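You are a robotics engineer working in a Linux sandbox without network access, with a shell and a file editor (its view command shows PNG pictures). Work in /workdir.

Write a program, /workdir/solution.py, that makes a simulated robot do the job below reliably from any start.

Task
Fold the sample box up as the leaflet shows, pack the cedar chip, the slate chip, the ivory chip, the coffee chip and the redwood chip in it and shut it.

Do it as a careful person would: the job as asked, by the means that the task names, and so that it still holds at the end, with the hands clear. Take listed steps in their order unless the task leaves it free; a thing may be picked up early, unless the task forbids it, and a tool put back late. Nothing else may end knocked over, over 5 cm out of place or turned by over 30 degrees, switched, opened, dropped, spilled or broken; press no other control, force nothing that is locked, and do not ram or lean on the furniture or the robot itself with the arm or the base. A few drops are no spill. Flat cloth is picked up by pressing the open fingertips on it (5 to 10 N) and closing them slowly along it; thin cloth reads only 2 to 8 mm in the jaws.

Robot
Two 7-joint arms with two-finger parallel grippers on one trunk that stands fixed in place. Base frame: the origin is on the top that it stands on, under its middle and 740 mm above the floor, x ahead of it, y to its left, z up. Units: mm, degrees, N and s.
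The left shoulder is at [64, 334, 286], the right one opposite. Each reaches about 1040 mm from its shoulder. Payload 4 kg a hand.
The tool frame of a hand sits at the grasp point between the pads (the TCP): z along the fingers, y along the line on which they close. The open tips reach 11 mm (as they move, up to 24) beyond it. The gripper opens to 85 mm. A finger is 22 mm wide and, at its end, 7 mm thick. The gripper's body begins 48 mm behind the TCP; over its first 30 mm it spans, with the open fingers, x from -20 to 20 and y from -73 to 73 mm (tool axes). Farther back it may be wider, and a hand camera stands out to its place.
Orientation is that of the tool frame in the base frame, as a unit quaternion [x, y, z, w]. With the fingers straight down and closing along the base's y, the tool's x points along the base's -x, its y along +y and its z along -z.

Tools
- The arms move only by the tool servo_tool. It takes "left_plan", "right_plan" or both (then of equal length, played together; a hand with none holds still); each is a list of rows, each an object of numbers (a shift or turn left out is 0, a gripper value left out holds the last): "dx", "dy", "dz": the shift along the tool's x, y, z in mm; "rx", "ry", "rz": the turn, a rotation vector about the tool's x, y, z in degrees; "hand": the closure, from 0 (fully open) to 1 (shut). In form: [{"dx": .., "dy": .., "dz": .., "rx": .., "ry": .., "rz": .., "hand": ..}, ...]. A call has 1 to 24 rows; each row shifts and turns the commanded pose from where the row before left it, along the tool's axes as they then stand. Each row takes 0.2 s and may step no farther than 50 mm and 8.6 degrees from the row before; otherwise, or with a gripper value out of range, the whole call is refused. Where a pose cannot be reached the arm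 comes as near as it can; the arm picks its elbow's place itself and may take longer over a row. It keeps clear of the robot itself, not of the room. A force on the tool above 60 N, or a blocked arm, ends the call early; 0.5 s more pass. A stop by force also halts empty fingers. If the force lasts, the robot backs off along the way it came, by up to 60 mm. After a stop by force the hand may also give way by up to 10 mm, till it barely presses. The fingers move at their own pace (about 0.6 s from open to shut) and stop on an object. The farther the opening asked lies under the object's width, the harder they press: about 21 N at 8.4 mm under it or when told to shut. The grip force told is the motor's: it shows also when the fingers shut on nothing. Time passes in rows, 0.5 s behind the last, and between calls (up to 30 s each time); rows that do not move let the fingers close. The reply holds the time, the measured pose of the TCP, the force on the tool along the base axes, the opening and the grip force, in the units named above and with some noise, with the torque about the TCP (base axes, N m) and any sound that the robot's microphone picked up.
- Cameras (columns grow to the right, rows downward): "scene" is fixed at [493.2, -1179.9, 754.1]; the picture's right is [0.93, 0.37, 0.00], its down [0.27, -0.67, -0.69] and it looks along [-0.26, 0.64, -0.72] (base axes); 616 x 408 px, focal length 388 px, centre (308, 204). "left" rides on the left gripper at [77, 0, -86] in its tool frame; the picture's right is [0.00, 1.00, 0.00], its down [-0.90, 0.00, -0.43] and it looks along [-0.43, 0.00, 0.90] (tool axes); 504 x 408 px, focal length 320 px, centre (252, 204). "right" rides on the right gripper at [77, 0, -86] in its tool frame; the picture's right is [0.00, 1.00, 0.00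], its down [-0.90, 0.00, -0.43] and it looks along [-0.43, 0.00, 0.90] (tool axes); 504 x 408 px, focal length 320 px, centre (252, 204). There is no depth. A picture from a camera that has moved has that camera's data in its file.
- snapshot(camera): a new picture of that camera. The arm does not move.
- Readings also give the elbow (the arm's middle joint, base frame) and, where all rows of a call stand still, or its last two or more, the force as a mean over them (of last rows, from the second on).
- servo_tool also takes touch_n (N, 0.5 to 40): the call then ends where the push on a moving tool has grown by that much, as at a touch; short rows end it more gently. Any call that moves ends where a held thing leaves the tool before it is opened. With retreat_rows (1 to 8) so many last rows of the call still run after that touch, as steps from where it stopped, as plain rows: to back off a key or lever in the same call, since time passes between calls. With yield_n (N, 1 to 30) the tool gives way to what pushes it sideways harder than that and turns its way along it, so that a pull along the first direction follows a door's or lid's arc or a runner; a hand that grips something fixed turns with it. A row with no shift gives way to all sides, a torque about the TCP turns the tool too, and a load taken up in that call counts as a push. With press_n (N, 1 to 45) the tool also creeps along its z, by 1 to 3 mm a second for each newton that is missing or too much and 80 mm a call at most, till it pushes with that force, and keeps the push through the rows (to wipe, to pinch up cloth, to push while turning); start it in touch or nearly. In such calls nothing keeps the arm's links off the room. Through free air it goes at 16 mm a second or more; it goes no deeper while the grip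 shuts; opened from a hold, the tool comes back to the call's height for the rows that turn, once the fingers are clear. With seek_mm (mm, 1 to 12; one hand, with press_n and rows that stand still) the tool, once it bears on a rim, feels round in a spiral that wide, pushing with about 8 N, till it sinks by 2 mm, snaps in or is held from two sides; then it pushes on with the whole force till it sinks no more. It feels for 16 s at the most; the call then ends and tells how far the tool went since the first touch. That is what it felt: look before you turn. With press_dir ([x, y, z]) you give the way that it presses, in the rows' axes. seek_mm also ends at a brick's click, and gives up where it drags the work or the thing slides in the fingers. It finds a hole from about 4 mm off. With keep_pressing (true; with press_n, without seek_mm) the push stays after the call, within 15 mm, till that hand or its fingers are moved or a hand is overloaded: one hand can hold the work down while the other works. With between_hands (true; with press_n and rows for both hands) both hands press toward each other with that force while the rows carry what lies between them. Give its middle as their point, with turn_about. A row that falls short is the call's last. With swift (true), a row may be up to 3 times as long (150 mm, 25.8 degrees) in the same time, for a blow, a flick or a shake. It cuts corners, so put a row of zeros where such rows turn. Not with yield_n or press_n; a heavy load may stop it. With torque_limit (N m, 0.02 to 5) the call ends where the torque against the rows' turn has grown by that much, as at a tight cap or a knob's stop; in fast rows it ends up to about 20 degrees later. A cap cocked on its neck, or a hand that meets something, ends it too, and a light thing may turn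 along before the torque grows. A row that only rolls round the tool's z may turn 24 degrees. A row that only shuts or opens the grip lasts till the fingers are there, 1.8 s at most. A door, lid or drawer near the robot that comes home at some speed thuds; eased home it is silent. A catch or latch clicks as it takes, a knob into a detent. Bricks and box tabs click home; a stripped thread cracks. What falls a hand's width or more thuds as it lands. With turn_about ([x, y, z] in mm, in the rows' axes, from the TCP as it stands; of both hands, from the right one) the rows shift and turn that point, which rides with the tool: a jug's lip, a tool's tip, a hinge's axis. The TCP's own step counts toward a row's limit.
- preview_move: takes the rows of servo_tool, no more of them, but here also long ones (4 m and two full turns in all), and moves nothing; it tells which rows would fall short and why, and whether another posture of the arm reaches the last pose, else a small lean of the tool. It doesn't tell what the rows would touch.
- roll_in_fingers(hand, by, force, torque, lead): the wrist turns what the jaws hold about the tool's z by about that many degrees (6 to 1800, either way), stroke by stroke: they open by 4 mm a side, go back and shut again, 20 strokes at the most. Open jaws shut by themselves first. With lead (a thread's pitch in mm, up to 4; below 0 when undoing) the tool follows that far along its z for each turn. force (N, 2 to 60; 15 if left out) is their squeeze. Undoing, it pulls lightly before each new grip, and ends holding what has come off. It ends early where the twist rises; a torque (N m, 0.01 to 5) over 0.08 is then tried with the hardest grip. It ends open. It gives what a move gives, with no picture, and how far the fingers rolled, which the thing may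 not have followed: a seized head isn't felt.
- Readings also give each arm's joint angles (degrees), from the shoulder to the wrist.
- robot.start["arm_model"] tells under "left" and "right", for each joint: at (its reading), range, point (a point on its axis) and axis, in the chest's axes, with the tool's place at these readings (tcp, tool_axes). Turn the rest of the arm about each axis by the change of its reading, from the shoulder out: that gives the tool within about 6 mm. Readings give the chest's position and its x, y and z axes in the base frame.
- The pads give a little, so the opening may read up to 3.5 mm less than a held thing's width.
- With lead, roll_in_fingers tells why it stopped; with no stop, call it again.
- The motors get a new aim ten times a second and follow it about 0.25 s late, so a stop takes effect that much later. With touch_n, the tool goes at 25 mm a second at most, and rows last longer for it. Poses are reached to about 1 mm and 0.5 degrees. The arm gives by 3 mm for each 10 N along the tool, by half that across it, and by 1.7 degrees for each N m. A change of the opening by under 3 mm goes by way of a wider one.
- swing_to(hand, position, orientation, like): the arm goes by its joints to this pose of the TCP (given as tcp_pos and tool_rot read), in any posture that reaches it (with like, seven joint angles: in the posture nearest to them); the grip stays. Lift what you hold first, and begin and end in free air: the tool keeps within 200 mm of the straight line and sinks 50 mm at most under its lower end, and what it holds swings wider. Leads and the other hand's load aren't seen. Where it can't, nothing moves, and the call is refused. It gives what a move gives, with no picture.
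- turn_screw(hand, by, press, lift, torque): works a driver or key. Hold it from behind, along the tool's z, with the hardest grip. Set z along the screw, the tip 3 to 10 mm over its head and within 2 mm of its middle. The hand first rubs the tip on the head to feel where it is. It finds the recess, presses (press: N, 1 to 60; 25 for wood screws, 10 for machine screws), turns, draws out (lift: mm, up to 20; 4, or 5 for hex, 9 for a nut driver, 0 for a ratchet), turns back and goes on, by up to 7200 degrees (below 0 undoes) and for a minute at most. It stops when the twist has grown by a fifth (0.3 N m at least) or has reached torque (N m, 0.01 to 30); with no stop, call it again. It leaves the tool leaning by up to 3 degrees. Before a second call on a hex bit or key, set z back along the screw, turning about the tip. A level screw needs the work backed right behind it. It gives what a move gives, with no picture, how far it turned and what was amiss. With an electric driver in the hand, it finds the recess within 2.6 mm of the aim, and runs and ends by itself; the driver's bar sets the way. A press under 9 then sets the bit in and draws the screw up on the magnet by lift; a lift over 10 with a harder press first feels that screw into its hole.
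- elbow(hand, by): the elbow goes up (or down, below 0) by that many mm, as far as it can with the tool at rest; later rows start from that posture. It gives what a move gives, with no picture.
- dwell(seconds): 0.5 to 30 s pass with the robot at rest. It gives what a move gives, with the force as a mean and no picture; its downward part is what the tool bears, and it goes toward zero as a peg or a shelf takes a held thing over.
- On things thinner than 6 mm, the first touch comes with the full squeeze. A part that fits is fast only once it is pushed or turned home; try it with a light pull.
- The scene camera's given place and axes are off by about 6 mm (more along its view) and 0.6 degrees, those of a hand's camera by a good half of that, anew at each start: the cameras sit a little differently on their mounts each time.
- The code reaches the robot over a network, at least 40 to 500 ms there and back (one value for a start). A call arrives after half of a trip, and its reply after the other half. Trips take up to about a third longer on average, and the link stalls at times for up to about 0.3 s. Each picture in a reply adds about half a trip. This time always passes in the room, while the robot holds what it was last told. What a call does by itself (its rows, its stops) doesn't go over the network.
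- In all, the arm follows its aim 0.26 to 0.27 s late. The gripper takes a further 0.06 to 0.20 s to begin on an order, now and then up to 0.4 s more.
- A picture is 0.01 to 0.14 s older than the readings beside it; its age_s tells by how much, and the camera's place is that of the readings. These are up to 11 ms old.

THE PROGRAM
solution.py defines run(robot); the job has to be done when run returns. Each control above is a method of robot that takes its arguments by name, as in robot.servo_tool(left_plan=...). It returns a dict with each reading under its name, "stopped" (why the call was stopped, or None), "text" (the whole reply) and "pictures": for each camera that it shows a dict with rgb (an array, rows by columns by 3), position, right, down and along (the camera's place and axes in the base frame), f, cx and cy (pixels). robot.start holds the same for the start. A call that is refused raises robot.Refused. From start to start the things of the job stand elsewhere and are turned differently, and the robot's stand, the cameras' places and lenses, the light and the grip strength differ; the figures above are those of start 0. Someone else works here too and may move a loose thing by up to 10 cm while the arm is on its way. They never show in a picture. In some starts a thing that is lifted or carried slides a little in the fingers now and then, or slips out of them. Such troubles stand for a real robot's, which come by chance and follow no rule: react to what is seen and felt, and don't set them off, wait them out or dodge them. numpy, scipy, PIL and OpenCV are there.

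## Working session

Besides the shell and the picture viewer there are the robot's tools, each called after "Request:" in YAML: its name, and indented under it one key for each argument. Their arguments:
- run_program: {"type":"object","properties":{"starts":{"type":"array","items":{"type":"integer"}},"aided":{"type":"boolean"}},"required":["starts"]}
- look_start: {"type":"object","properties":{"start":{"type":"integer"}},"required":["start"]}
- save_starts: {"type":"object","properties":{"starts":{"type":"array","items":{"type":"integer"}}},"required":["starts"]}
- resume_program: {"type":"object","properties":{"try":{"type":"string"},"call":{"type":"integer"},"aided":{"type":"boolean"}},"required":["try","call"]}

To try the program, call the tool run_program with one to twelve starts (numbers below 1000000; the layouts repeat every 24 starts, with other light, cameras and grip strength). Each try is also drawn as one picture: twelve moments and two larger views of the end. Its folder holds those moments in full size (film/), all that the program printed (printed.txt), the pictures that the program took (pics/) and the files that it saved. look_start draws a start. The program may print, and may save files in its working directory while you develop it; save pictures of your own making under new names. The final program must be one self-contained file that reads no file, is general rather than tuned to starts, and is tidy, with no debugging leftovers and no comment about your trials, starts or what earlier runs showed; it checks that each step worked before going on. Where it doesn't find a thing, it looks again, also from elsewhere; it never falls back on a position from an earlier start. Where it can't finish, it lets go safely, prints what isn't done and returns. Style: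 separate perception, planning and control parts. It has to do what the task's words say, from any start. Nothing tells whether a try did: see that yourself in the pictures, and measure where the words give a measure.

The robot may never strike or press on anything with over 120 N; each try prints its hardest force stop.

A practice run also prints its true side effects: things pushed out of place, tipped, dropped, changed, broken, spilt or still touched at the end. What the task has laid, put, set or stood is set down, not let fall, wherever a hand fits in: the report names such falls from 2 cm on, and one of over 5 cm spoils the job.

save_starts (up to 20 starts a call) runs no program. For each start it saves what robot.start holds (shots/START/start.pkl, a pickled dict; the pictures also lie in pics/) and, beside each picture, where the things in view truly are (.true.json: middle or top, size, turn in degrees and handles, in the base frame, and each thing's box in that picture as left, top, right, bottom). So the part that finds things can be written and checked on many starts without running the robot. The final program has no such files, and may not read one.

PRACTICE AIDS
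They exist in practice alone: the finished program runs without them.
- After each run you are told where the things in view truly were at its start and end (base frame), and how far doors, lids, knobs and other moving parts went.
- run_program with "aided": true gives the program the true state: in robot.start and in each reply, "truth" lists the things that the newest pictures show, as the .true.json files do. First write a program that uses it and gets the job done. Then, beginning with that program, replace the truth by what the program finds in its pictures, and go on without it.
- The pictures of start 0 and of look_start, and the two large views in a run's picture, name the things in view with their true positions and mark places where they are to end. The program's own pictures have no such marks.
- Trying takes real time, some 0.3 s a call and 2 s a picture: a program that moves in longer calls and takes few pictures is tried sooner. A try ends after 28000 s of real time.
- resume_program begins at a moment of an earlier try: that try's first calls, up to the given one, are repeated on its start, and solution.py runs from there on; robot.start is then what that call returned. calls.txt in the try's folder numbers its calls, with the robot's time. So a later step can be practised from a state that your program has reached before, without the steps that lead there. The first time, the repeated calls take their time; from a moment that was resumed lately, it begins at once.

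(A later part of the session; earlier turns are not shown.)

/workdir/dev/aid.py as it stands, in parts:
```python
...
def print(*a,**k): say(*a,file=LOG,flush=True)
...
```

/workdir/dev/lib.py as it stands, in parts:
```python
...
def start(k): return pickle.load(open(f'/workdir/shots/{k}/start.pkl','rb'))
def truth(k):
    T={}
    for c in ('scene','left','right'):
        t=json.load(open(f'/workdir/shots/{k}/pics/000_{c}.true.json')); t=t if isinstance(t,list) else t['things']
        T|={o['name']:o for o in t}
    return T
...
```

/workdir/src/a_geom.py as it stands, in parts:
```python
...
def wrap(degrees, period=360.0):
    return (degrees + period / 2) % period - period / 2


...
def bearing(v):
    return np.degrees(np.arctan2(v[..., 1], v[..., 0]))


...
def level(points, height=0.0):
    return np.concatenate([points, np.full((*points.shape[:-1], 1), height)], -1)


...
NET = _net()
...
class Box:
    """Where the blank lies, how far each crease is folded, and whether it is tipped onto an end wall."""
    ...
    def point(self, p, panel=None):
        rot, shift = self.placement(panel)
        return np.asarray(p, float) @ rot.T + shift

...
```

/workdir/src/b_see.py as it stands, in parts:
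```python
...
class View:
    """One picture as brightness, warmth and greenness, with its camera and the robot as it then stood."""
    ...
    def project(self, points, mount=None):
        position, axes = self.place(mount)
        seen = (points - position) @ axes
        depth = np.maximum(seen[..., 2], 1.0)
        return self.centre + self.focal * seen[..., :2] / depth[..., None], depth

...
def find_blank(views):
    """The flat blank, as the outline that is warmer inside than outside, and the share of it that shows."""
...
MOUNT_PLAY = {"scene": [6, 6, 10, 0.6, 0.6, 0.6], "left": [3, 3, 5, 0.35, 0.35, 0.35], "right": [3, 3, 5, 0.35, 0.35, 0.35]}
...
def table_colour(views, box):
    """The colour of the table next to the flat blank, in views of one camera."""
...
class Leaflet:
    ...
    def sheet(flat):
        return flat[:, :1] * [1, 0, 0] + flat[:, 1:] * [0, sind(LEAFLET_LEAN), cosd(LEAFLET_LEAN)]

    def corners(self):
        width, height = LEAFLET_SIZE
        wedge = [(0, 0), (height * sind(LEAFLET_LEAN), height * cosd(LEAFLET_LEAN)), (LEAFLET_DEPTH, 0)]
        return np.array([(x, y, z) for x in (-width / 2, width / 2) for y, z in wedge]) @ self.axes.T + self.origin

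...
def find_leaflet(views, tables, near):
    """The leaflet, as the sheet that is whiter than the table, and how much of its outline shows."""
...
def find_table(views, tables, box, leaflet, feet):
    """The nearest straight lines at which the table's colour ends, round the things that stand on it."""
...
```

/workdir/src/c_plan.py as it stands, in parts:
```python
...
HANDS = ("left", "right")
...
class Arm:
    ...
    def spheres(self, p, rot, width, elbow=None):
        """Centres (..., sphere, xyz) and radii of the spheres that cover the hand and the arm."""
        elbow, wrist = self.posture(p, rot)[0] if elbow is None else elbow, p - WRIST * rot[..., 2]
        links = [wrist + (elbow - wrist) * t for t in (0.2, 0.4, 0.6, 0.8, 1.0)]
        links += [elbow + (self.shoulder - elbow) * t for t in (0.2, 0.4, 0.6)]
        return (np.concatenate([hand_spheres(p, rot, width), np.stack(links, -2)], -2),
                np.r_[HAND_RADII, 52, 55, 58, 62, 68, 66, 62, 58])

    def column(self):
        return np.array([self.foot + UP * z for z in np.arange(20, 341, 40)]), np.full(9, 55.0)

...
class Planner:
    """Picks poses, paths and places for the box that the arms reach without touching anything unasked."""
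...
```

View /workdir/runs/095_start38/film.png

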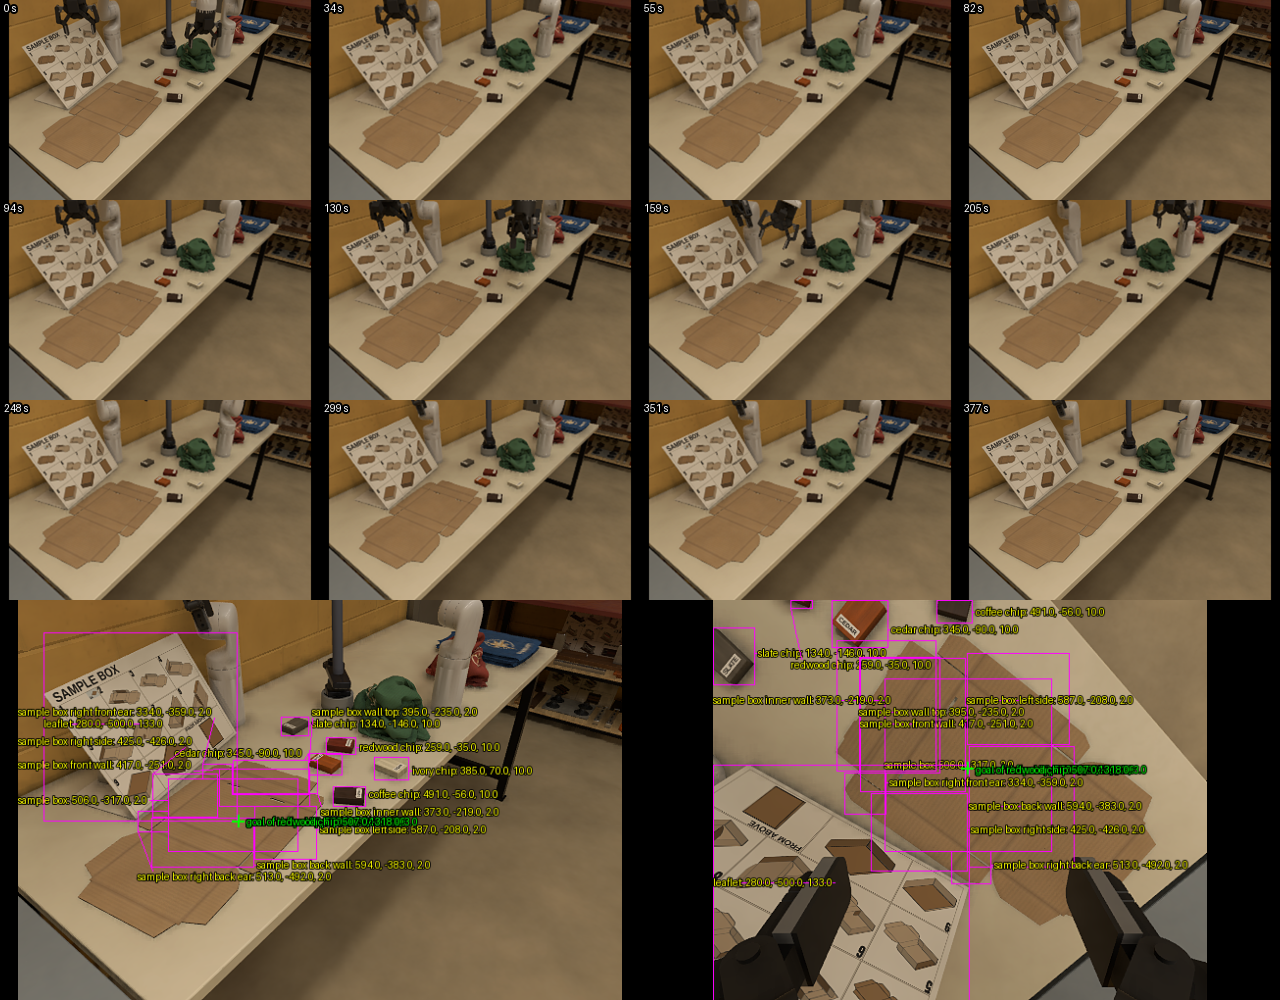

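```bash
cd /workdir && sed -n 1,290p src/b_see.py
```

```text
# ======================================================================================
# Perception
# ======================================================================================

BRIGHT, WARM, GREEN = range(3)
CARD_TINT = np.array([-0.25, 1.0, 0.0])
CHANNEL_GAIN = np.array([1.0, 1.6, 1.6])


def sampled(image, uv):
    """The image, interpolated at pixel positions of any shape."""
    flat = (uv.reshape(-1, 2) - 0.5).astype(np.float32)
    padded = np.resize(flat, (-(-max(len(flat), 1) // 256), 256, 2))
    values = cv2.remap(image, padded, None, cv2.INTER_LINEAR, borderMode=cv2.BORDER_REPLICATE)
    return values.reshape(padded.shape[0] * 256, -1)[:len(flat)].reshape(uv.shape[:-1] + image.shape[2:])


class View:
    """One picture as brightness, warmth and greenness, with its camera and the robot as it then stood."""

    def __init__(self, camera, picture, robot_body, mounts):
        red, green, blue = np.log(cv2.GaussianBlur(picture["rgb"].astype(np.float32), (0, 0), 0.7) + 6).transpose(2, 0, 1)
        self.colours = np.dstack([green, red - blue, 2 * green - red - blue])
        self.camera, self.mounts, self.body = camera, mounts, robot_body
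        self.focal, self.centre = picture["f"], np.array([picture["cx"], picture["cy"]])
        self.given = np.array(picture["position"]), unit([picture[k] for k in ("right", "down", "along")]).T
        self.free = self._free_of_robot()

    def place(self, mount=None):
        """Position and axes of the camera, corrected by how it sits on its mount."""
        mount = self.mounts[self.camera] if mount is None else mount
        position, axes = self.given
        return position + axes @ mount[:3], axes @ Rotation.from_rotvec(mount[3:], degrees=True).as_matrix()

    def project(self, points, mount=None):
        position, axes = self.place(mount)
        seen = (points - position) @ axes
        depth = np.maximum(seen[..., 2], 1.0)
        return self.centre + self.focal * seen[..., :2] / depth[..., None], depth

    def rays(self, uv):
        """Directions through the pixels, scaled to a depth of one."""
        return level((uv - self.centre) / self.focal, 1.0) @ self.place()[1].T

    def _free_of_robot(self):
        """For every fourth pixel, the depth up to which the robot hides nothing."""
        height, width = self.colours.shape[:2]
        rays = self.rays(np.dstack(np.meshgrid(np.arange(2, width, 4.0), np.arange(2, height, 4.0))))
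        centres, radii = self.body[0] - self.place()[0], self.body[1]
        apart = np.linalg.norm(centres, axis=1) > radii + 5
        along = unit(rays) @ centres[apart].T
        hit = (along > 0) & (dot(centres, centres)[apart] - along ** 2 < (radii[apart] + 3) ** 2)
        return np.where(hit, along, 1e4).min(-1) / np.linalg.norm(rays, axis=-1)

    def shows(self, points, border=4, robot=True):
        """Which points lie in the picture and are not behind the robot."""
        uv, depth = self.project(points)
        height, width = self.colours.shape[:2]
        inside = (depth > 30) & (uv > border).all(-1) & (uv < [width - border, height - border]).all(-1)
        cell = np.clip(uv // 4, 0, np.array(self.free.shape[::-1]) - 1).astype(int)
        return inside & (depth < self.free[cell[..., 1], cell[..., 0]] + 15) if robot else inside

    def colour(self, points):
        return sampled(self.colours, self.project(points)[0])


def search(views, fields, inner, outer, spots, clear, yaws=range(0, 360, 6), count=1):
    """The places and yaws at which a shape stands out best, with the share of its outline that shows.

    `inner` and `outer` are pairs of points astride the outline; a view's field falls by `clear` across it.
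    """
    def best_of(spots, yaw):
        placed = level(spots)[:, None, None] + np.array([inner, outer]) @ turn(UP, yaw).T
        steps, seen = 0.0, 0.0
        for view, field in zip(views, fields):
            values, both = sampled(field, view.project(placed)[0]), view.shows(placed).all(1)
            steps, seen = steps + np.clip((values[:, 0] - values[:, 1]) / clear, -1, 1) * both, seen + both
        scores = (steps / np.maximum(seen, 1)).mean(1)
        return scores.max(), *spots[scores.argmax()], yaw

    spots = spots[np.any([view.shows(level(spots), 0, robot=False) for view in views], 0)]
    rough, found = [best_of(spots, yaw) for yaw in yaws], []
    while rough and len(found) < count:
        _, x, y, yaw = max(rough)
        near = lattice((x - 28, y - 28), (x + 28, y + 28), 4).reshape(-1, 2)
        found.append(max(best_of(near, yaw + change) for change in range(-7, 8)))
        rough = [guess for guess in rough if abs(wrap(guess[3] - yaw)) > 20]
    return sorted(found, reverse=True)


# ---- the blank -----------------------------------------------------------------------

RIMS = {panel: rim(NET[panel][3], 8.0) for panel in NET}


def cardness(view):
    return cv2.GaussianBlur(view.colours[..., WARM] - 1.2 * np.maximum(view.colours[..., GREEN] - 0.15, 0), (0, 0), 1.5)


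def find_blank(views):
    """The flat blank, as the outline that is warmer inside than outside, and the share of it that shows."""
    points, normals = (np.concatenate(part) for part in zip(*(rim(NET[panel][3], 36.0) for panel in NET)))
    free = ~on_blank(points + normals * 14)
    inner, outer = (level(points[free] + normals[free] * reach, CARD) for reach in (-16, 16))
    spots = lattice((-700, -1100), (1000, 1100), 28).reshape(-1, 2)
    guesses = search(views, [cardness(view) for view in views], inner, outer, spots, 0.15, count=4)
    fits = [fit_box(Box((x, y), yaw), views) for _, x, y, yaw in guesses]
    shares = [agreement(box, views, 5.0) * min(guess[0] / 0.6, 1) for box, guess in zip(fits, guesses)]
    return fits[np.argmax(shares)], max(shares)


def first_hits(box, position, rays):
    """Depth and panel number of the first panel that each ray meets; no panel gives -1."""
    depths = []
    for panel in NET:
        rot, shift = box.placement(panel)
        start, way = (position - shift) @ rot, rays @ rot
        depth = (CARD / 2 - start[2]) / np.where(abs(way[:, 2]) < 1e-6, 1e-6, way[:, 2])
        depths.append(np.where((depth > 0) & covers(panel, start[:2] + depth[:, None] * way[:, :2], 0.5), depth, np.inf))
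    depths = np.array(depths)
    return depths.min(0), np.where(np.isfinite(depths.min(0)), depths.argmin(0), -1)


class Edges:
    """The card's edges that a view should show, and the colour steps found across them."""

    def __init__(self, box, view, also_hidden=False):
        position = view.place()[0]
        flat, panels, normals, uvs, depths, faces = [], [], [], [], [], []
        for number, (panel, (points, outward)) in enumerate(RIMS.items()):
            (low, depth), (high, _) = (view.project(box.point(level(points, z), panel)) for z in (0, CARD))
            along = view.project(box.point(level(points + outward[:, ::-1] * [1, -1]), panel))[0] - low
            normal = unit(along[:, ::-1] * [1, -1])
            normal *= np.sign(dot(normal, view.project(box.point(level(points + outward), panel))[0] - low))[:, None]
            upper = dot(high - low, normal) > 0
            flat.append(level(points) + np.outer(upper, UP * CARD))
            uvs.append(np.where(upper[:, None], high, low))
            panels.append(np.full(len(points), number)), normals.append(normal), depths.append(depth)
            faces.append(box.placement(panel)[0][:, 2])
        flat, panels, normals, uvs, depths = map(np.concatenate, (flat, panels, normals, uvs, depths))
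        self.flat, self.panels, self.view = flat, panels, view
        keep = depths > 30 if also_hidden else view.shows(self.points(box), 7)
        keep &= unit(self.points(box) - position)[:, 2] < -0.25 + (box.angles["back wall"] > 10)
        outer, faces = np.ones(len(flat), bool), np.array(faces)
        for pixels in (2.0, 4.5):
            depth, behind = first_hits(box, position, view.rays(uvs + normals * pixels))
            alike = abs(dot(faces[behind], faces[panels])) > 0.9
            keep &= (behind < 0) | ((depth > depths - 8) & ~(alike & (depth < depths + 20)))
            outer &= behind < 0
        self.flat, self.panels, self.outer = flat[keep], panels[keep], outer[keep]
        self.uv, self.normals, self.pixel = uvs[keep], normals[keep], depths[keep] / view.focal

    def points(self, box):
        rots, shifts = (np.array(part) for part in zip(*map(box.placement, NET)))
        return np.einsum("nij,nj->ni", rots[self.panels], self.flat) + shifts[self.panels]

    def steps(self, offsets):
        """How clearly (1 is a clear edge) the picture steps at these pixel offsets from each edge."""
        at = self.uv[:, None] + offsets[..., None] * self.normals[:, None]
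        step = sampled(self.view.colours, at - self.normals[:, None]) - sampled(self.view.colours, at + self.normals[:, None])
        return np.where(self.outer[:, None], step @ CARD_TINT / 0.16, np.linalg.norm(step, axis=-1) / 0.25)

    def evidence(self, slack=2.0):
        """For each edge point, from -0.5 where the picture shows no edge to 0.5 where it does."""
        offsets = np.outer(0.6 + slack / self.pixel, np.linspace(-1, 1, 5))
        return np.clip(self.steps(offsets).max(1, initial=0), 0, 1) - 0.5

    def weights(self):
        """How much each edge point counts; points that fall together in the picture count once."""
        return np.where(self.outer, 1.0, 1.4) / (cdist(self.uv, self.uv) < np.maximum(5.5 / self.pixel, 3.5)[:, None]).sum(1)

    def matches(self, reach):
        """Pixel offset of the likeliest step within `reach` mm of each edge, and its weight."""
        span = 1.5 + reach / self.pixel
        grid = np.linspace(-1, 1, 21)
        steps = self.steps(np.outer(span, grid))
        peak = np.clip((np.tanh(steps / 1.5) * (1 - 0.35 * grid ** 2)).argmax(1), 1, 19)
        before, top, after = (steps[np.arange(len(peak)), peak + k] for k in (-1, 0, 1))
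        fine = np.clip(0.5 * (after - before) / np.maximum(2 * top - before - after, 1e-3), -1, 1)
        weight = np.clip(top, 0, 1) ** 2 * (top > 0.3) * np.where(self.outer, 1.0, 0.15)
        return span * (grid[peak] + 0.1 * fine), weight


def fit_box(box, views, doubts=None, cameras=(), reaches=(12, 8, 5, 3, 2, 1.5), ignored=()):
    """The place and the angles near those of the box that fit the pictures best.

    `doubts` tells for some creases by how much their angles may be off; `ignored` panels do not count.
    The mounts of the named cameras are fitted along, in place.
    """
    mounts, creases = views[0].mounts, list(doubts or ())
    spread = np.r_[30, 30, 10, [doubts[name] for name in creases], [v for camera in cameras for v in MOUNT_PLAY[camera]]]
    prior = np.r_[box.origin[:2], box.yaw, [box.angles[name] for name in creases], np.zeros(6 * len(cameras))]
    state = np.concatenate([prior[:3 + len(creases)], *(mounts[camera] for camera in cameras)])

    def box_of(state):
        return Box(state[:2], state[2], box.angles | dict(zip(creases, state[3:])), box.rests_on)

    for reach in reaches:
        now = box_of(state)
        nudged = [box_of(state + 0.01 * row) for row in np.eye(len(state))[:3 + len(creases)]]
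        normal, pull = np.diag(spread ** -2.0), (prior - state) / spread ** 2
        for view in views:
            edges = Edges(now, view)
            offset, weight = edges.matches(reach)
            slopes = np.zeros((len(offset), len(state)))
            for k, moved in enumerate(nudged):
                slopes[:, k] = dot(view.project(edges.points(moved))[0] - edges.uv, edges.normals) / 0.01
            for k in range(6 * (view.camera in cameras)):
                uv = view.project(edges.points(now), mounts[view.camera] + 0.01 * np.eye(6)[k])[0]
                slopes[:, 3 + len(creases) + 6 * cameras.index(view.camera) + k] = dot(uv - edges.uv, edges.normals) / 0.01
            weight = weight * ~np.isin(list(NET), ignored)[edges.panels]
            weight = weight / (1 + (offset / (0.7 + 0.5 * reach / edges.pixel)) ** 2) / (1 + edges.pixel ** -2)
            normal, pull = normal + slopes.T @ (slopes * weight[:, None]), pull + slopes.T @ (offset * weight)
        state = state + np.linalg.solve(normal, pull)
        for camera, mount in zip(cameras, state[3 + len(creases):].reshape(-1, 6)):
            mounts[camera] = mount
    return box_of(state)


MOUNT_PLAY = {"scene": [6, 6, 10, 0.6, 0.6, 0.6], "left": [3, 3, 5, 0.35, 0.35, 0.35], "right": [3, 3, 5, 0.35, 0.35, 0.35]}


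def agreement(box, views, slack=2.0, least=25):
    """The share of the box's expected outline that the pictures show; 0 if fewer than `least` points are in view."""
    found = np.concatenate([edges.evidence(slack)[edges.outer] for edges in (Edges(box, view) for view in views)])
    return found.mean() + 0.5 if len(found) >= least else 0.0


def support(box, views, slack=2.0):
    return sum(edges.evidence(slack) @ edges.weights() for edges in (Edges(box, view) for view in views))


def shifted_box(box, views, ignored):
    """The box shifted by some 4 to 14 mm, to where most of its edges fall on steps in the pictures."""
    shifts = lattice((-10, -10), (10, 10), 2).reshape(-1, 2)
    shifts, scores = shifts[np.linalg.norm(shifts, axis=1) > 3], 0.0
    for view in views:
        edges = Edges(box, view)
        uv = view.project(edges.points(box)[:, None] + level(shifts))[0]
        steps = edges.steps(dot(uv - edges.uv[:, None], edges.normals[:, None]))
        scores = scores + (edges.weights() * ~np.isin(list(NET), ignored)[edges.panels]) @ np.clip(steps, 0, 1)
    return box.moved(*box.origin[:2] + shifts[scores.argmax()], box.yaw)


def crease_trials(panel):
    """The angles to try for a crease; where a long panel hangs on a wall, the wall's are tried along."""
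    if panel == "inner wall":
        return [{"front wall": wall, "wall top": min(0.57 * bend, 81), panel: bend - min(0.57 * bend, 81)}
                for wall in np.arange(0, 91, 7.5) for bend in np.arange(0, 181, 10)]
    if panel == "lid":
        return [{"back wall": wall, panel: bend} for wall in range(0, 91, 15) for bend in np.arange(0, 91, 2.5)]
    _, at, out, _ = NET[panel]
    reach = max(((NET[member][3] - at[:2]) @ out[:2]).max() for member in family(panel))
    return [{panel: angle} for angle in np.arange(-45 if "ear" in panel else 0, 112, np.degrees(4.5 / reach))]


def loose_creases(box):
    """The creases that have been folded and can still spring; the rolled front wall locks those round it."""
    locked = [*limb("front wall"), *SIDES, "left front ear", "right front ear"] if box.angles["inner wall"] > 85 else []
    return [panel for panel in NET if box.angles[panel] != 0 and panel not in locked]


def measure_box(box, views, creases):
    """The box fitted near where it was, with the named creases tried through their whole range."""
    doubts = {"back wall": 1.5} | dict.fromkeys(loose_creases(box), 2.5) | dict.fromkeys(creases, 10.0)
    unknown = [member for panel in creases for member in family(panel)]
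    expected, place, wide = box.angles, box.origin, fit_box(box, views, doubts, ignored=unknown)
    fits = [wide] + [fit_box(near, views, doubts, reaches=(2.5, 2, 1.5), ignored=unknown)
                     for near in (box, shifted_box(wide, views, unknown))]
    box = max(fits, key=lambda fit: support(fit, views, 0.3) - 0.5 * min(np.linalg.norm(fit.origin - place), 8))
    for panel in creases:
        trials = [box] + [box.folded(angles) for angles in crease_trials(panel)]
        box = max(trials, key=lambda trial: support(trial, views, 2.5) - min(abs(trial.angles[panel] - expected[panel]) / 20, 1.5))
    return fit_box(box, views, doubts, reaches=(6, 4, 3, 2, 1.5)) if creases else box


def search_box(box, views):
    """Fits of the box, folded as it is, at the places round its last one where its outline stands out."""
    spots, fits = lattice(box.origin[:2] - 160, box.origin[:2] + 160, 20).reshape(-1, 2), []
    for view in views:
        edges = Edges(box, view, also_hidden=True)
        outline = np.flatnonzero(edges.outer)[::3]
        across = edges.normals[outline] @ view.place()[1][:, :2].T
        inner, outer = (box.local(edges.points(box)[outline] + reach * across) for reach in (-12, 12))
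        if len(outline) and view.shows(level(spots), 0, robot=False).any():
            guesses = search([view], [cardness(view)], inner, outer, spots, 0.15, box.yaw + np.arange(-60, 61, 6), 2)
            fits += [measure_box(box.moved(*guess[1:]), views, ()) for guess in guesses]
    return fits
```

Request:
save_starts:
  starts: [38,62,86,110,46,70,94,118,41,65,89,28,52,76,100,101,102,103,104,105]

```text
shots/38: start.pkl, pics/000_scene.true.json, pics/000_right.true.json, pics/000_left.true.json
shots/62: start.pkl, pics/000_scene.true.json, pics/000_right.true.json, pics/000_left.true.json
shots/86: start.pkl, pics/000_scene.true.json, pics/000_right.true.json, pics/000_left.true.json
shots/110: start.pkl, pics/000_scene.true.json, pics/000_right.true.json, pics/000_left.true.json
shots/46: start.pkl, pics/000_scene.true.json, pics/000_right.true.json, pics/000_left.true.json
shots/70: start.pkl, pics/000_scene.true.json, pics/000_right.true.json, pics/000_left.true.json
shots/94: start.pkl, pics/000_scene.true.json, pics/000_right.true.json, pics/000_left.true.json
shots/118: start.pkl, pics/000_scene.true.json, pics/000_right.true.json, pics/000_left.true.json
shots/41: start.pkl, pics/000_scene.true.json, pics/000_right.true.json, pics/000_left.true.json
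shots/65: start.pkl, pics/000_scene.true.json, pics/000_right.true.json, pics/000_left.true.json
shots/89: start.pkl, pics/000_scene.true.json, pics/000_right.true.json, pics/000_left.true.json
shots/28: start.pkl, pics/000_scene.true.json, pics/000_right.true.json, pics/000_left.true.json
shots/52: start.pkl, pics/000_scene.true.json, pics/000_right.true.json, pics/000_left.true.json
shots/76: start.pkl, pics/000_scene.true.json, pics/000_right.true.json, pics/000_left.true.json
shots/100: start.pkl, pics/000_scene.true.json, pics/000_right.true.json, pics/000_left.true.json
shots/101: start.pkl, pics/000_scene.true.json, pics/000_right.true.json, pics/000_left.true.json
shots/102: start.pkl, pics/000_scene.true.json, pics/000_right.true.json, pics/000_left.true.json
shots/103: start.pkl, pics/000_scene.true.json, pics/000_right.true.json, pics/000_left.true.json
shots/104: start.pkl, pics/000_scene.true.json, pics/000_right.true.json, pics/000_left.true.json
shots/105: start.pkl, pics/000_scene.true.json, pics/000_right.true.json, pics/000_left.true.json
```

```bash
cd /workdir && sed -n 290,520p src/b_see.py; cat dev/rooms.py; ls shots | wc -l
```

```text
    return fits


def track_box(box, views, creases):
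    """The box as the pictures show it, and the share of its outline that bears this out."""
    best = measure_box(box, views, creases)
    if agreement(best, views) < 0.86:
        far = max([best] + search_box(box, views), key=lambda fit: support(fit, views) + 3 * (fit is best))
        if far is not best:
            best = measure_box(far.folded(box.angles), views, creases)
    flat = [panel for panel in NET if box.angles[panel] == 0 and (panel not in creases or abs(best.angles[panel]) < 5)]
    return best.folded(dict.fromkeys(flat, 0.0)), agreement(best, views)


# ---- the room ------------------------------------------------------------------------

LEAFLET_SIZE, LEAFLET_LEAN, LEAFLET_DEPTH = (420.0, 305.0), 30.0, 193.0
CLUTTER_HEIGHT = 160.0


def table_colour(views, box):
    """The colour of the table next to the flat blank, in views of one camera."""
    flat = lattice((-220, -250), (220, 400), 10).reshape(-1, 2)
    ring = box.point(level(flat[on_blank(flat, 60) & ~on_blank(flat, 25)]))
    colours = np.concatenate([view.colour(ring)[view.shows(ring)] for view in views])
    if not len(colours):
        raise Trouble("the table round the blank does not show")
    colours = colours[::len(colours) // 400 + 1]
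    alike = np.linalg.norm((colours[:, None] - colours) * [0.25, 1, 1], axis=-1) < 0.05
    return np.median(colours[alike[alike.sum(1).argmax()]], 0)


def like_table(colours, table):
    off = colours - table
    return (off[..., BRIGHT] > -0.7) & (abs(off[..., WARM] - 0.02) < 0.1) & (abs(off[..., GREEN]) < 0.08)


class Leaflet:
    """The leaning sheet; its frame has the origin amid its bottom edge and Y to its back."""

    def __init__(self, place, yaw):
        self.origin, self.axes = level(np.asarray(place, float)), turn(UP, yaw)

    @staticmethod
    def sheet(flat):
        return flat[:, :1] * [1, 0, 0] + flat[:, 1:] * [0, sind(LEAFLET_LEAN), cosd(LEAFLET_LEAN)]

    def corners(self):
        width, height = LEAFLET_SIZE
        wedge = [(0, 0), (height * sind(LEAFLET_LEAN), height * cosd(LEAFLET_LEAN)), (LEAFLET_DEPTH, 0)]
        return np.array([(x, y, z) for x in (-width / 2, width / 2) for y, z in wedge]) @ self.axes.T + self.origin

    def hides(self, view, points):
        if view.project(self.corners())[1].min() < 30:
            return np.zeros(points.shape[:-1], bool)
        hull = ConvexHull(view.project(self.corners())[0]).equations
        return (view.project(points)[0] @ hull[:, :2].T + hull[:, 2] < 9).all(-1)


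def find_leaflet(views, tables, near):
    """The leaflet, as the sheet that is whiter than the table, and how much of its outline shows."""
    width, height = LEAFLET_SIZE
    points, normals = rim([(-width / 2, 0), (width / 2, 0), (width / 2, height), (-width / 2, height)], 36.0)
    fields = []
    for view, table in zip(views, tables):
        off = cv2.GaussianBlur(view.colours, (0, 0), 1.0) - table
        pale = -(off[..., WARM] + off[..., GREEN])
        white = np.clip((pale - 0.03) / 0.06, 0, 1) * np.clip((0.34 - pale) / 0.08, 0, 1) * (off[..., BRIGHT] > -0.5)
        fields.append(cv2.GaussianBlur(cv2.morphologyEx(white, cv2.MORPH_CLOSE, np.ones((7, 7))), (0, 0), 1.5))
    inner, outer = (Leaflet.sheet(points + normals * reach) for reach in (-18, 18))
    spots = lattice(near[:2] - 700, near[:2] + 700, 28).reshape(-1, 2)
    score, x, y, yaw = search(views, fields, inner, outer, spots, 0.7)[0]
    return Leaflet((x, y), yaw), score


class Table:
    """The table's top: for four directions at right angles, how far out it reaches."""

    def __init__(self, yaw, reaches):
        self.yaw, self.reaches = yaw, np.array(reaches, float)
        self.normals = np.array([heading(yaw + 90 * k)[:2] for k in range(4)])

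    def depth(self, points):
        """How far inside the table's outline the points lie."""
        return (self.reaches - points[..., :2] @ self.normals.T).min(-1)


def find_table(views, tables, box, leaflet, feet):
    """The nearest straight lines at which the table's colour ends, round the things that stand on it."""
    cell, half = 6.0, 150
    standing = np.array([*feet, *box.point([[0, 0, 0], [0, 130, 0]])]) - box.origin
    ground = level(lattice(box.origin[:2] - half * cell, box.origin[:2] + half * cell, cell))
    hidden = on_blank(box.local(ground)[..., :2], 25)
    plans = []
    for view, table in zip(views, tables):
        colours = cv2.GaussianBlur(view.colour(ground), (0, 0), 0.8)
        seen = view.shows(ground) & ~hidden & ~leaflet.hides(view, ground)
        plans.append(np.dstack([colours, np.where(seen, 1 + like_table(colours, table), 0)]).astype(np.float32))

    def lines(yaw):
        """For each distance from the blank in that direction, the length of edge less that of plain table."""
        steps, inside = 0.0, 0.0
        for plan in plans:
            turned = cv2.warpAffine(plan, cv2.getRotationMatrix2D((half, half), -yaw, 1), plan.shape[:2],
                                    flags=cv2.INTER_NEAREST)
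            inner, outer = turned[half - 2:-4], turned[half + 2:]
            counts = (inner[..., 3] == 2) & (outer[..., 3] > 0)
            step = np.linalg.norm(inner[..., :3] - outer[..., :3], axis=-1)
            steps, inside = steps + np.clip(step / 0.12, 0, 1) * counts, inside + counts
        return cell * ((steps - 0.55 * inside) / np.maximum(inside, 1)).sum(1), (inside > 0).sum(1)

    def edge(yaw):
        score, plain = lines(yaw)
        least = max((standing @ heading(yaw)).max() + 45, ((leaflet.corners() - box.origin) @ heading(yaw)).max() - 20)
        score[:int(least / cell)] = 0
        if score.max() < 45:
            return 0.0, max(cell * max(np.flatnonzero(plain > 10), default=0), least)
        first = np.flatnonzero(score >= max(0.4 * score.max(), 45))[0]
        band = np.maximum(score[first:first + 5] - 0.4 * score[first:first + 5].max(), 0)
        return score[first:first + 5].max(), cell * (first + band @ np.arange(len(band)) / band.sum())

    yaw = max(np.arange(0, 90, 1.0), key=lambda yaw: sum(edge(yaw + 90 * k)[0] for k in range(4)))
    return Table(yaw, [edge(yaw + 90 * k)[1] + box.origin @ heading(yaw + 90 * k) for k in range(4)])


def find_clutter(views, tables, table, known):
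    """Points over the table that no view shows empty, other than those over the `known` blocks."""
    ground = level(lattice((-700, -1300), (1100, 1300), 10))
    bare = table.depth(ground) < 15
    for middle, axes, half in known:
        bare |= (abs((ground - middle) @ axes)[..., :2] < half[:2] + 15).all(-1)

    def seen_through(points):
        return np.any([view.shows(points) & like_table(view.colour(points), colour) for view, colour in zip(views, tables)], 0)

    layers = [ground[ndimage.binary_opening(~bare & ~seen_through(ground), np.ones((5, 5)))]]
    for _ in range(int(CLUTTER_HEIGHT // 20)):
        above = layers[-1] + UP * 20
        layers.append(above[~seen_through(above)] if len(above) else above)
    return np.concatenate(layers)


# ---- the chips -----------------------------------------------------------------------

def chip_edges(view, centres, yaw, reach):
    """For chips at these centres, the colour step across each side's top and bottom edge (chip, side, top or bottom)."""
    axes = turn(UP, yaw)
    normals = np.array([axes[:, 0], axes[:, 1], -axes[:, 0], -axes[:, 1]])
    halves = np.tile(CHIP[:2], 2) / 2
    spread = np.linspace(-0.8, 0.8, 5)[:, None] * np.roll(halves[:, None] * normals, 1, 0)[:, None]
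    edges = (halves[:, None] * normals)[:, None, None] + spread[:, None] + np.outer(FLIPS, UP * CHIP[2] / 2)[:, None]
    inner, outer = (view.colour(centres[:, None, None, None] + edges + sign * reach * normals[:, None, None]) for sign in (-1, 1))
    steps = np.linalg.norm(inner - outer, axis=-1)
    steps[:, :, 1] *= ((view.place()[0] - centres) @ normals.T > halves)[..., None]
    return steps


def chip_shown(view, chip):
    return view.shows(chip.centre + level(CHIP_OUTLINE) @ chip.axes.T).all()


def fit_chip(views, chip, reach=12.0, twist=12.0):
    """The chip near this guess that fits the pictures best, and how clear its faintest side is (1 is clear)."""
    views = [view for view in views if chip_shown(view, chip)]
    if not views:
        return chip, 0.0
    for span, step, turns in ((reach, 3.0, np.arange(-twist, twist + 1, 6)), (3.0, 0.75, np.arange(-4.5, 5, 1.5))):
        centres = chip.centre + level(lattice((-span, -span), (span, span), step).reshape(-1, 2))
        scores = np.array([sum(np.tanh(chip_edges(view, centres, chip.yaw + change, step + 0.5) / 0.3).mean((1, 3)) @ [1, 0.7]
                               for view in views) for change in turns])
        change, centre = np.unravel_index(scores.argmax(), scores.shape)
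        chip = Chip(centres[centre], chip.yaw + turns[change])
    sides = [np.clip(chip_edges(view, chip.centre[None], chip.yaw, 2.5)[0].max(1) / 0.16, 0, 1).mean(1) for view in views]
    return chip, np.mean(sides, 0).min()


def lies_free(views, backgrounds, chip):
    """The share of background beside the chip, on the side with least of it."""
    points, normals = rim(CHIP_OUTLINE, 8.0)
    beside = chip.centre + np.array([level(points + 11 * normals, z * CHIP[2] / 2) for z in FLIPS]) @ chip.axes.T
    free = [backgrounds[view](beside).any(0) for view in views if chip_shown(view, chip)]
    return min(np.mean(free, 0)[normals @ side > 0.5].mean() for side in ((1, 0), (0, 1), (-1, 0), (0, -1))) if free else 0.0


def find_chips(backgrounds, centres):
    """(Clearness, chip) for the chips near these centres, clearest first.

    For each view, `backgrounds` tells which of the points round a chip look as they should.
    """
    guesses, circle = [], np.array([heading(azimuth) for azimuth in range(0, 360, 20)])
    for view, background in backgrounds.items():
        seen = centres[view.shows(centres[:, None] + 38 * circle[::2]).all(1)]
        ring = seen[:, None] + 56 * circle - UP * CHIP[2] / 2
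        disc = view.colour(seen[:, None] + level(lattice((-30, -30), (30, 30), 15).reshape(-1, 2), CHIP[2] / 2))
        seen = seen[(background(ring).mean(1) > 0.55) & (np.linalg.norm(disc.std(1), axis=-1) > 0.05)]
        for yaw in range(0, 180, 12) if len(seen) else ():
            sides = np.clip(chip_edges(view, seen, yaw, 5.0).max(2) / 0.2, 0, 1).mean(2)
            guesses += [(score, *centre, yaw) for score, centre in zip(sides.min(1) + sides.mean(1), seen) if score > 1.2]
    guesses, found = np.array(sorted(guesses, reverse=True)).reshape(-1, 5), []
    while len(guesses) and len(found) < 12:
        near = [view for view in backgrounds if view.project(guesses[0, 1:4])[1] < 750]
        chip, clearness = fit_chip(near, Chip(guesses[0, 1:4], guesses[0, 4]), 18.0, 18.0)
        if all(np.linalg.norm(chip.centre - known.centre) > 40 for _, known in found):
            found.append((clearness * (0.6 + 0.4 * lies_free(near, backgrounds, chip)), chip))
        guesses = guesses[np.linalg.norm(guesses[:, 1:4] - guesses[0, 1:4], axis=1) > 42]
    return sorted(found, key=lambda entry: -entry[0])


def chips_on_table(views, tables, table, leaflet):
    centres = level(lattice((-700, -1300), (1100, 1300), 7).reshape(-1, 2), CHIP[2] / 2)
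    backgrounds = {view: lambda points, view=view, colour=colour: like_table(view.colour(points), colour) & ~leaflet.hides(view, points)
                   for view, colour in zip(views, tables)}
    return find_chips(backgrounds, centres[table.depth(centres) > 0])


def chips_on_card(views, box):
    """(Clearness, chip) for the chips that lie on the base or on panels that are still flat."""
    flat = lattice((-160, -190), (160, 340), 7).reshape(-1, 2)
    lying = [panel for panel in NET if box.placement(panel)[0][2, 2] > 0.99]
    centres = box.point(level(flat[np.any([covers(panel, flat) for panel in lying], 0)], CARD + CHIP[2] / 2))
    return find_chips(dict.fromkeys(views, lambda points: np.ones(points.shape[:-1], bool)), centres)
exec(open('/workdir/dev/lib.py').read())
from multiprocessing import Pool
SH={0:(242,54),2:(242,54),5:(192,104),7:(192,104),11:(192,104),13:(242,154),18:(242,-46),21:(192,104),23:(192,104),14:(62,209),22:(62,209)}
def one(k):
    s=start(k); TT=truth(k); T=TT['sample box']; M={c:np.zeros(6) for c in MOUNT_PLAY}; P=Planner(s)
    parts=[x for h in HANDS for x in (P.body(h,[(np.array(s[h+'_tcp_pos']),Rotation.from_quat(s[h+'_tool_rot']).as_matrix(),85.)]),P.arms[h].column())]
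    v=View('scene',s['pictures']['scene'],tuple(map(np.concatenate,zip(*parts))),M)
    b=Box(T['centre'],T['yaw']); c=table_colour([v],b); L,_=find_leaflet([v],[c],b.origin); tb=find_table([v],[c],b,L,P.feet)
    if k==3: tb.reaches[3]=930
    sh=TT['green t-shirt']['centre'][:2] if 'green t-shirt' in TT else SH[k]
    print(k,tb.yaw,tb.reaches,flush=True)
    return dict(box=(T['centre'],T['yaw']),leaf=(L.origin[:2],bearing(L.axes[:,0])),table=(tb.yaw,tb.reaches),shirt=sh,chips=[(v['centre'],v['yaw']) for n,v in TT.items() if 'chip' in n])
cv2.setNumThreads(1)
pickle.dump(Pool(2).map(one,range(24),1),open('dev/rooms.pkl','wb'))
44
```

Request:
save_starts:
  starts: [106,107,108,109,111,112,113,114,115,116,117,119,120,121,122,123,124,125,126,127]

```text
shots/106: start.pkl, pics/000_scene.true.json, pics/000_right.true.json, pics/000_left.true.json
shots/107: start.pkl, pics/000_scene.true.json, pics/000_right.true.json, pics/000_left.true.json
shots/108: start.pkl, pics/000_scene.true.json, pics/000_right.true.json, pics/000_left.true.json
shots/109: start.pkl, pics/000_scene.true.json, pics/000_right.true.json, pics/000_left.true.json
shots/111: start.pkl, pics/000_scene.true.json, pics/000_right.true.json, pics/000_left.true.json
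shots/112: start.pkl, pics/000_scene.true.json, pics/000_right.true.json, pics/000_left.true.json
shots/113: start.pkl, pics/000_scene.true.json, pics/000_right.true.json, pics/000_left.true.json
shots/114: start.pkl, pics/000_scene.true.json, pics/000_right.true.json, pics/000_left.true.json
shots/115: start.pkl, pics/000_scene.true.json, pics/000_right.true.json, pics/000_left.true.json
shots/116: start.pkl, pics/000_scene.true.json, pics/000_right.true.json, pics/000_left.true.json
shots/117: start.pkl, pics/000_scene.true.json, pics/000_right.true.json, pics/000_left.true.json
shots/119: start.pkl, pics/000_scene.true.json, pics/000_right.true.json, pics/000_left.true.json
shots/120: start.pkl, pics/000_scene.true.json, pics/000_right.true.json, pics/000_left.true.json
shots/121: start.pkl, pics/000_scene.true.json, pics/000_right.true.json, pics/000_left.true.json
shots/122: start.pkl, pics/000_scene.true.json, pics/000_right.true.json, pics/000_left.true.json
shots/123: start.pkl, pics/000_scene.true.json, pics/000_right.true.json, pics/000_left.true.json
shots/124: start.pkl, pics/000_scene.true.json, pics/000_right.true.json, pics/000_left.true.json
shots/125: start.pkl, pics/000_scene.true.json, pics/000_right.true.json, pics/000_left.true.json
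shots/126: start.pkl, pics/000_scene.true.json, pics/000_right.true.json, pics/000_left.true.json
shots/127: start.pkl, pics/000_scene.true.json, pics/000_right.true.json, pics/000_left.true.json
```

Request:
save_starts:
  starts: [128,129,130,131,132,133,134,135,136,137,138,139,140,141,142,143,158,166,182,190]

```text
shots/128: start.pkl, pics/000_scene.true.json, pics/000_right.true.json, pics/000_left.true.json
shots/129: start.pkl, pics/000_scene.true.json, pics/000_right.true.json, pics/000_left.true.json
shots/130: start.pkl, pics/000_scene.true.json, pics/000_right.true.json, pics/000_left.true.json
shots/131: start.pkl, pics/000_scene.true.json, pics/000_right.true.json, pics/000_left.true.json
shots/132: start.pkl, pics/000_scene.true.json, pics/000_right.true.json, pics/000_left.true.json
shots/133: start.pkl, pics/000_scene.true.json, pics/000_right.true.json, pics/000_left.true.json
shots/134: start.pkl, pics/000_scene.true.json, pics/000_right.true.json, pics/000_left.true.json
shots/135: start.pkl, pics/000_scene.true.json, pics/000_right.true.json, pics/000_left.true.json
shots/136: start.pkl, pics/000_scene.true.json, pics/000_right.true.json, pics/000_left.true.json
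shots/137: start.pkl, pics/000_scene.true.json, pics/000_right.true.json, pics/000_left.true.json
shots/138: start.pkl, pics/000_scene.true.json, pics/000_right.true.json, pics/000_left.true.json
shots/139: start.pkl, pics/000_scene.true.json, pics/000_right.true.json, pics/000_left.true.json
shots/140: start.pkl, pics/000_scene.true.json, pics/000_right.true.json, pics/000_left.true.json
shots/141: start.pkl, pics/000_scene.true.json, pics/000_right.true.json, pics/000_left.true.json
shots/142: start.pkl, pics/000_scene.true.json, pics/000_right.true.json, pics/000_left.true.json
shots/143: start.pkl, pics/000_scene.true.json, pics/000_right.true.json, pics/000_left.true.json
shots/158: start.pkl, pics/000_scene.true.json, pics/000_right.true.json, pics/000_left.true.json
shots/166: start.pkl, pics/000_scene.true.json, pics/000_right.true.json, pics/000_left.true.json
shots/182: start.pkl, pics/000_scene.true.json, pics/000_right.true.json, pics/000_left.true.json
shots/190: start.pkl, pics/000_scene.true.json, pics/000_right.true.json, pics/000_left.true.json
```

```bash
cd /workdir && cat > dev/first.py <<'E'
import os; os.environ['OPENBLAS_NUM_THREADS']='1'
exec(open('/workdir/dev/lib.py').read())
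from multiprocessing import Pool
def views_of(k):
    s=start(k); M={c:np.zeros(6) for c in MOUNT_PLAY}; P=Planner(s)
    parts=[x for h in HANDS for x in (P.arms[h].spheres(np.array(s[h+'_tcp_pos']),Rotation.from_quat(s[h+'_tool_rot']).as_matrix(),85.,np.array(s[h+'_elbow'])),P.arms[h].column())]
    return P,[View(c,s['pictures'][c],tuple(map(np.concatenate,zip(*parts))),M) for c in ('scene','left','right')]
LT={}
for k in sorted(map(int,os.listdir('/workdir/shots'))):
    T=truth(k)
    if 'leaflet' in T: LT.setdefault(k%24,T['leaflet'])
def one(k):
    P,V=views_of(k); TT=truth(k); T=TT['sample box']; t=time.time()
    b,sh=find_blank(V[:1]); tag=''
    if sh<.8: b,sh2=find_blank(V); tag='all %.2f'%sh2
    e=np.linalg.norm(b.origin[:2]-T['centre'][:2]); y=wrap(b.yaw-T['yaw'])
    c=table_colour(V[:1],b); L,sc=find_leaflet(V[:1],[c],b.origin); tb=find_table(V[:1],[c],b,L,P.feet); l=LT.get(k%24)
    le=(np.linalg.norm(L.origin[:2]+96*L.axes[:2,1]-l['centre'][:2]),wrap(bearing(L.axes[:,0])-l['yaw'])) if l else (0,0)
    return f"{k} ({k%24}) {'BAD' if e>40 or abs(y)>5 else ''} e{e:.0f} y{y:.0f} sh{sh:.2f} {tag} leaf {'BAD' if le[0]>45 or abs(le[1])>8 else ''} {le[0]:.0f} {le[1]:.0f} s{sc:.2f} table {tb.yaw:.0f} {tb.reaches.round().astype(int)}"
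if __name__=='__main__':
    cv2.setNumThreads(1); ks=[int(a) for a in sys.argv[1:]] or sorted(map(int,os.listdir('/workdir/shots')),key=lambda k:(k%24,k))
    for r in Pool(2).imap(one,ks): print(r,flush=True)
E
time python dev/first.py
```

```text
0 (0)  e11 y-1 sh0.90  leaf  0 0 s0.97 table 89 [376 206 928 479]
120 (0)  e12 y-0 sh0.90  leaf  0 0 s0.97 table 89 [377 225 919 461]
1 (1)  e4 y1 sh0.98  leaf  16 -1 s0.60 table 0 [ 447  375  218 1037]
121 (1)  e9 y-0 sh0.98  leaf  25 -2 s1.00 table 0 [ 451  375  216 1041]
2 (2)  e2 y-0 sh1.00  leaf  0 0 s1.00 table 0 [457 375 220 926]
122 (2)  e17 y1 sh0.99  leaf  0 0 s0.61 table 89 [376 199 922 484]
3 (3)  e11 y0 sh0.89  leaf  0 0 s0.47 table 1 [ 456  374  226 1344]
123 (3)  e22 y0 sh0.96  leaf  0 0 s0.77 table 1 [468 374 215 913]
4 (4)  e14 y0 sh0.92  leaf  6 -1 s0.88 table 0 [ 641 1012   47  375]
28 (4)  e3 y-0 sh0.91  leaf  12 -2 s0.78 table 0 [ 622 1025   58  375]
52 (4)  e12 y-1 sh0.90  leaf  28 0 s0.82 table 0 [ 600 1019   69  375]
76 (4)  e11 y-0 sh0.93  leaf  31 -2 s0.76 table 0 [603 991  64 375]
100 (4)  e7 y0 sh0.90  leaf  21 -1 s0.94 table 0 [ 630 1029   51  375]
124 (4)  e7 y0 sh0.94  leaf  9 -2 s0.85 table 1 [ 643 1021   47  376]
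5 (5)  e22 y0 sh0.96  leaf  0 0 s0.91 table 0 [415 403 268 867]
101 (5)  e12 y0 sh0.96  leaf  0 0 s0.91 table 1 [386 382 299 880]
125 (5)  e6 y1 sh0.97  leaf  0 0 s0.89 table 0 [400 390 282 880]
6 (6)  e11 y-0 sh1.00  leaf  0 0 s0.81 table 89 [420 226 846 467]
102 (6)  e27 y0 sh1.00  leaf  0 0 s0.34 table 89 [407 460 855 449]
126 (6)  e15 y0 sh1.00  leaf  0 0 s0.77 table 89 [376 235 841 449]
7 (7)  e4 y0 sh0.99  leaf  0 0 s0.86 table 1 [397 397 291 876]
103 (7)  e7 y-0 sh0.97  leaf  0 0 s0.88 table 0 [399 392 279 881]
127 (7)  e9 y-0 sh0.99  leaf  0 0 s0.43 table 0 [414 375 270 868]
8 (8)  e13 y-0 sh0.97  leaf  0 0 s0.98 table 0 [410 375 268 887]
104 (8)  e7 y0 sh0.99  leaf  0 0 s0.99 table 0 [398 382 284 874]
128 (8)  e11 y1 sh0.98  leaf  0 0 s1.00 table 0 [391 381 279 879]
9 (9)  e2 y1 sh0.99  leaf  0 0 s0.61 table 0 [456 375 265 931]
105 (9)  e6 y-0 sh1.00  leaf  0 0 s1.00 table 0 [463 375 241 919]
129 (9)  e25 y1 sh1.00  leaf  0 0 s0.41 table 0 [462 375 218 889]
10 (10)  e7 y0 sh0.99  leaf  0 0 s0.99 table 1 [392 392 296 878]
106 (10)  e4 y0 sh0.97  leaf  0 0 s1.00 table 1 [404 385 289 880]
130 (10)  e10 y1 sh0.99  leaf  0 0 s1.00 table 1 [388 378 292 882]
11 (11)  e7 y1 sh0.97  leaf  0 0 s0.83 table 0 [400 375 274 883]
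107 (11)  e18 y0 sh0.99  leaf  0 0 s0.79 table 0 [421 375 252 880]
131 (11)  e10 y0 sh0.99  leaf  0 0 s0.82 table 0 [415 375 270 873]
12 (12)  e2 y-1 sh0.98  leaf  0 0 s0.88 table 0 [404 375 272 873]
108 (12)  e3 y-0 sh0.97  leaf  0 0 s0.89 table 0 [405 375 263 879]
132 (12)  e6 y-0 sh0.98  leaf  0 0 s0.92 table 0 [407 375 274 875]
13 (13)  e18 y-1 sh0.95  leaf  0 0 s0.92 table 0 [465 443 210 835]
109 (13)  e9 y-1 sh0.95  leaf  0 0 s0.89 table 0 [461 452 225 826]
133 (13)  e19 y-0 sh0.85  leaf  0 0 s0.81 table 1 [445 465 269 817]
14 (14)  e13 y0 sh1.00  leaf  10 -4 s0.66 table 45 [392 304 283 974]
38 (14) BAD e1522 y22 sh0.78 all 0.64 leaf BAD 800 14 s0.23 table 47 [ 617 1087  347  314]
62 (14)  e17 y1 sh1.00  leaf  42 0 s0.74 table 46 [416 296 255 981]
86 (14)  e8 y-0 sh1.00  leaf  28 0 s0.85 table 45 [417 302 261 976]
110 (14)  e8 y0 sh1.00  leaf  22 -1 s0.70 table 45 [411 308 266 968]
134 (14)  e4 y0 sh1.00  leaf  11 -2 s0.79 table 45 [402 302 275 976]
158 (14)  e3 y0 sh1.00  leaf  16 0 s0.70 table 45 [409 308 272 971]
182 (14)  e13 y1 sh1.00  leaf  26 -1 s0.76 table 45 [409 294 269 987]
15 (15)  e4 y-0 sh0.99  leaf  0 0 s0.67 table 88 [ 377  202 1018  482]
111 (15)  e19 y-0 sh1.00  leaf  0 0 s0.99 table 0 [ 456  375  211 1045]
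135 (15)  e4 y-1 sh1.00  leaf  0 0 s0.60 table 88 [ 377  213 1032  481]
16 (16)  e11 y1 sh0.84  leaf  0 0 s1.00 table 0 [463 375 215 930]
112 (16)  e5 y0 sh0.94  leaf  0 0 s0.55 table 0 [458 375 229 922]
136 (16)  e10 y-0 sh0.85  leaf  0 0 s1.00 table 0 [451 375 214 937]
17 (17)  e12 y-1 sh0.92  leaf  15 -3 s0.79 table 89 [828  73 374 623]
41 (17)  e19 y-0 sh0.91  leaf  36 -1 s0.85 table 89 [846  69 374 602]
65 (17)  e20 y1 sh0.93  leaf  45 1 s0.80 table 0 [621 849  41 375]
89 (17)  e4 y-1 sh0.93  leaf  7 -3 s0.85 table 0 [644 831  53 375]
113 (17)  e5 y-0 sh0.92  leaf  17 -1 s0.90 table 89 [836  65 374 622]
137 (17)  e14 y-0 sh0.91  leaf  23 -1 s0.85 table 89 [843  67 374 613]
18 (18)  e0 y-0 sh0.88  leaf  0 0 s0.99 table 0 [ 451  375  222 1032]
114 (18)  e10 y-0 sh0.87  leaf  0 0 s1.00 table 0 [ 470  375  217 1021]
138 (18)  e21 y1 sh0.87  leaf  0 0 s0.60 table 89 [ 376  222 1062  472]
19 (19)  e17 y-1 sh1.00  leaf  0 0 s0.80 table 1 [439 374 288 942]
115 (19)  e14 y-1 sh1.00  leaf  0 0 s1.00 table 0 [458 375 225 935]
139 (19)  e5 y-1 sh1.00  leaf  0 0 s1.00 table 0 [458 375 225 917]
20 (20)  e18 y0 sh1.00  leaf  0 0 s1.00 table 0 [472 375 199 917]
116 (20)  e3 y-0 sh1.00  leaf  0 0 s1.00 table 0 [455 375 229 927]
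140 (20)  e17 y-0 sh1.00  leaf  0 0 s0.38 table 89 [ 376  501 1383  460]
21 (21)  e18 y1 sh0.97  leaf  0 0 s0.92 table 89 [413 254 893 404]
117 (21)  e20 y-1 sh1.00  leaf  0 0 s0.84 table 0 [404 445 294 857]
141 (21)  e11 y-0 sh0.98  leaf  0 0 s0.91 table 1 [395 414 288 885]
22 (22)  e11 y-0 sh0.97  leaf  9 -1 s0.72 table 44 [402 235 286 969]
46 (22)  e4 y0 sh0.95  leaf  21 0 s0.77 table 45 [406 299 272 978]
70 (22)  e4 y-1 sh0.95  leaf  11 -1 s0.86 table 44 [418 305 267 974]
94 (22)  e5 y-0 sh0.94  leaf  23 1 s0.78 table 45 [408 298 277 979]
118 (22)  e7 y-1 sh0.95  leaf  14 -1 s0.86 table 45 [412 243 273 978]
142 (22)  e7 y-0 sh0.95  leaf  9 -2 s0.76 table 45 [398 300 287 978]
166 (22)  e9 y-1 sh0.95  leaf  19 -1 s0.77 table 46 [408 252 277 967]
190 (22)  e4 y-0 sh0.96  leaf  11 0 s0.77 table 46 [392 297 289 975]
23 (23)  e10 y0 sh0.93  leaf  0 0 s0.98 table 0 [409 375 258 882]
119 (23)  e19 y0 sh0.95  leaf  0 0 s1.00 table 0 [409 375 263 896]
143 (23)  e12 y1 sh0.96  leaf  0 0 s0.99 table 89 [376 266 888 416]
real	3m1.323s
user	5m53.809s
sys	0m1.161s
```

```bash
cd /workdir && cat > dev/q2.py <<'E'
exec(open('/workdir/dev/first.py').read().split("if __name__")[0])
ims=[]
for k in map(int,sys.argv[1:]):
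    P,V=views_of(k); T=truth(k)['sample box']; b=Box(T['centre'],T['yaw']); v=V[0]
    c=table_colour(V[:1],b); L,sc=find_leaflet(V[:1],[c],b.origin)
    im=start(k)['pictures']['scene']['rgb'][...,::-1].copy()
    co=v.project(L.corners())[0].astype(np.int32); cv2.polylines(im,[co[[0,1,4,3]]],True,(0,0,255),1); cv2.putText(im,f'{k} {sc:.2f}',(5,400),0,.8,(0,255,255),2)
    if k==38:
        bb,_=find_blank(V[:1])
        for n in NET: cv2.polylines(im,[v.project(bb.point(level(NET[n][3]),n))[0].astype(np.int32)],True,(255,0,0),1)
    ims.append(im)
sheet(ims,3)
E
python dev/q2.py 38 102 127 129 140 3 112 135 20
```

```text
(no output)
```

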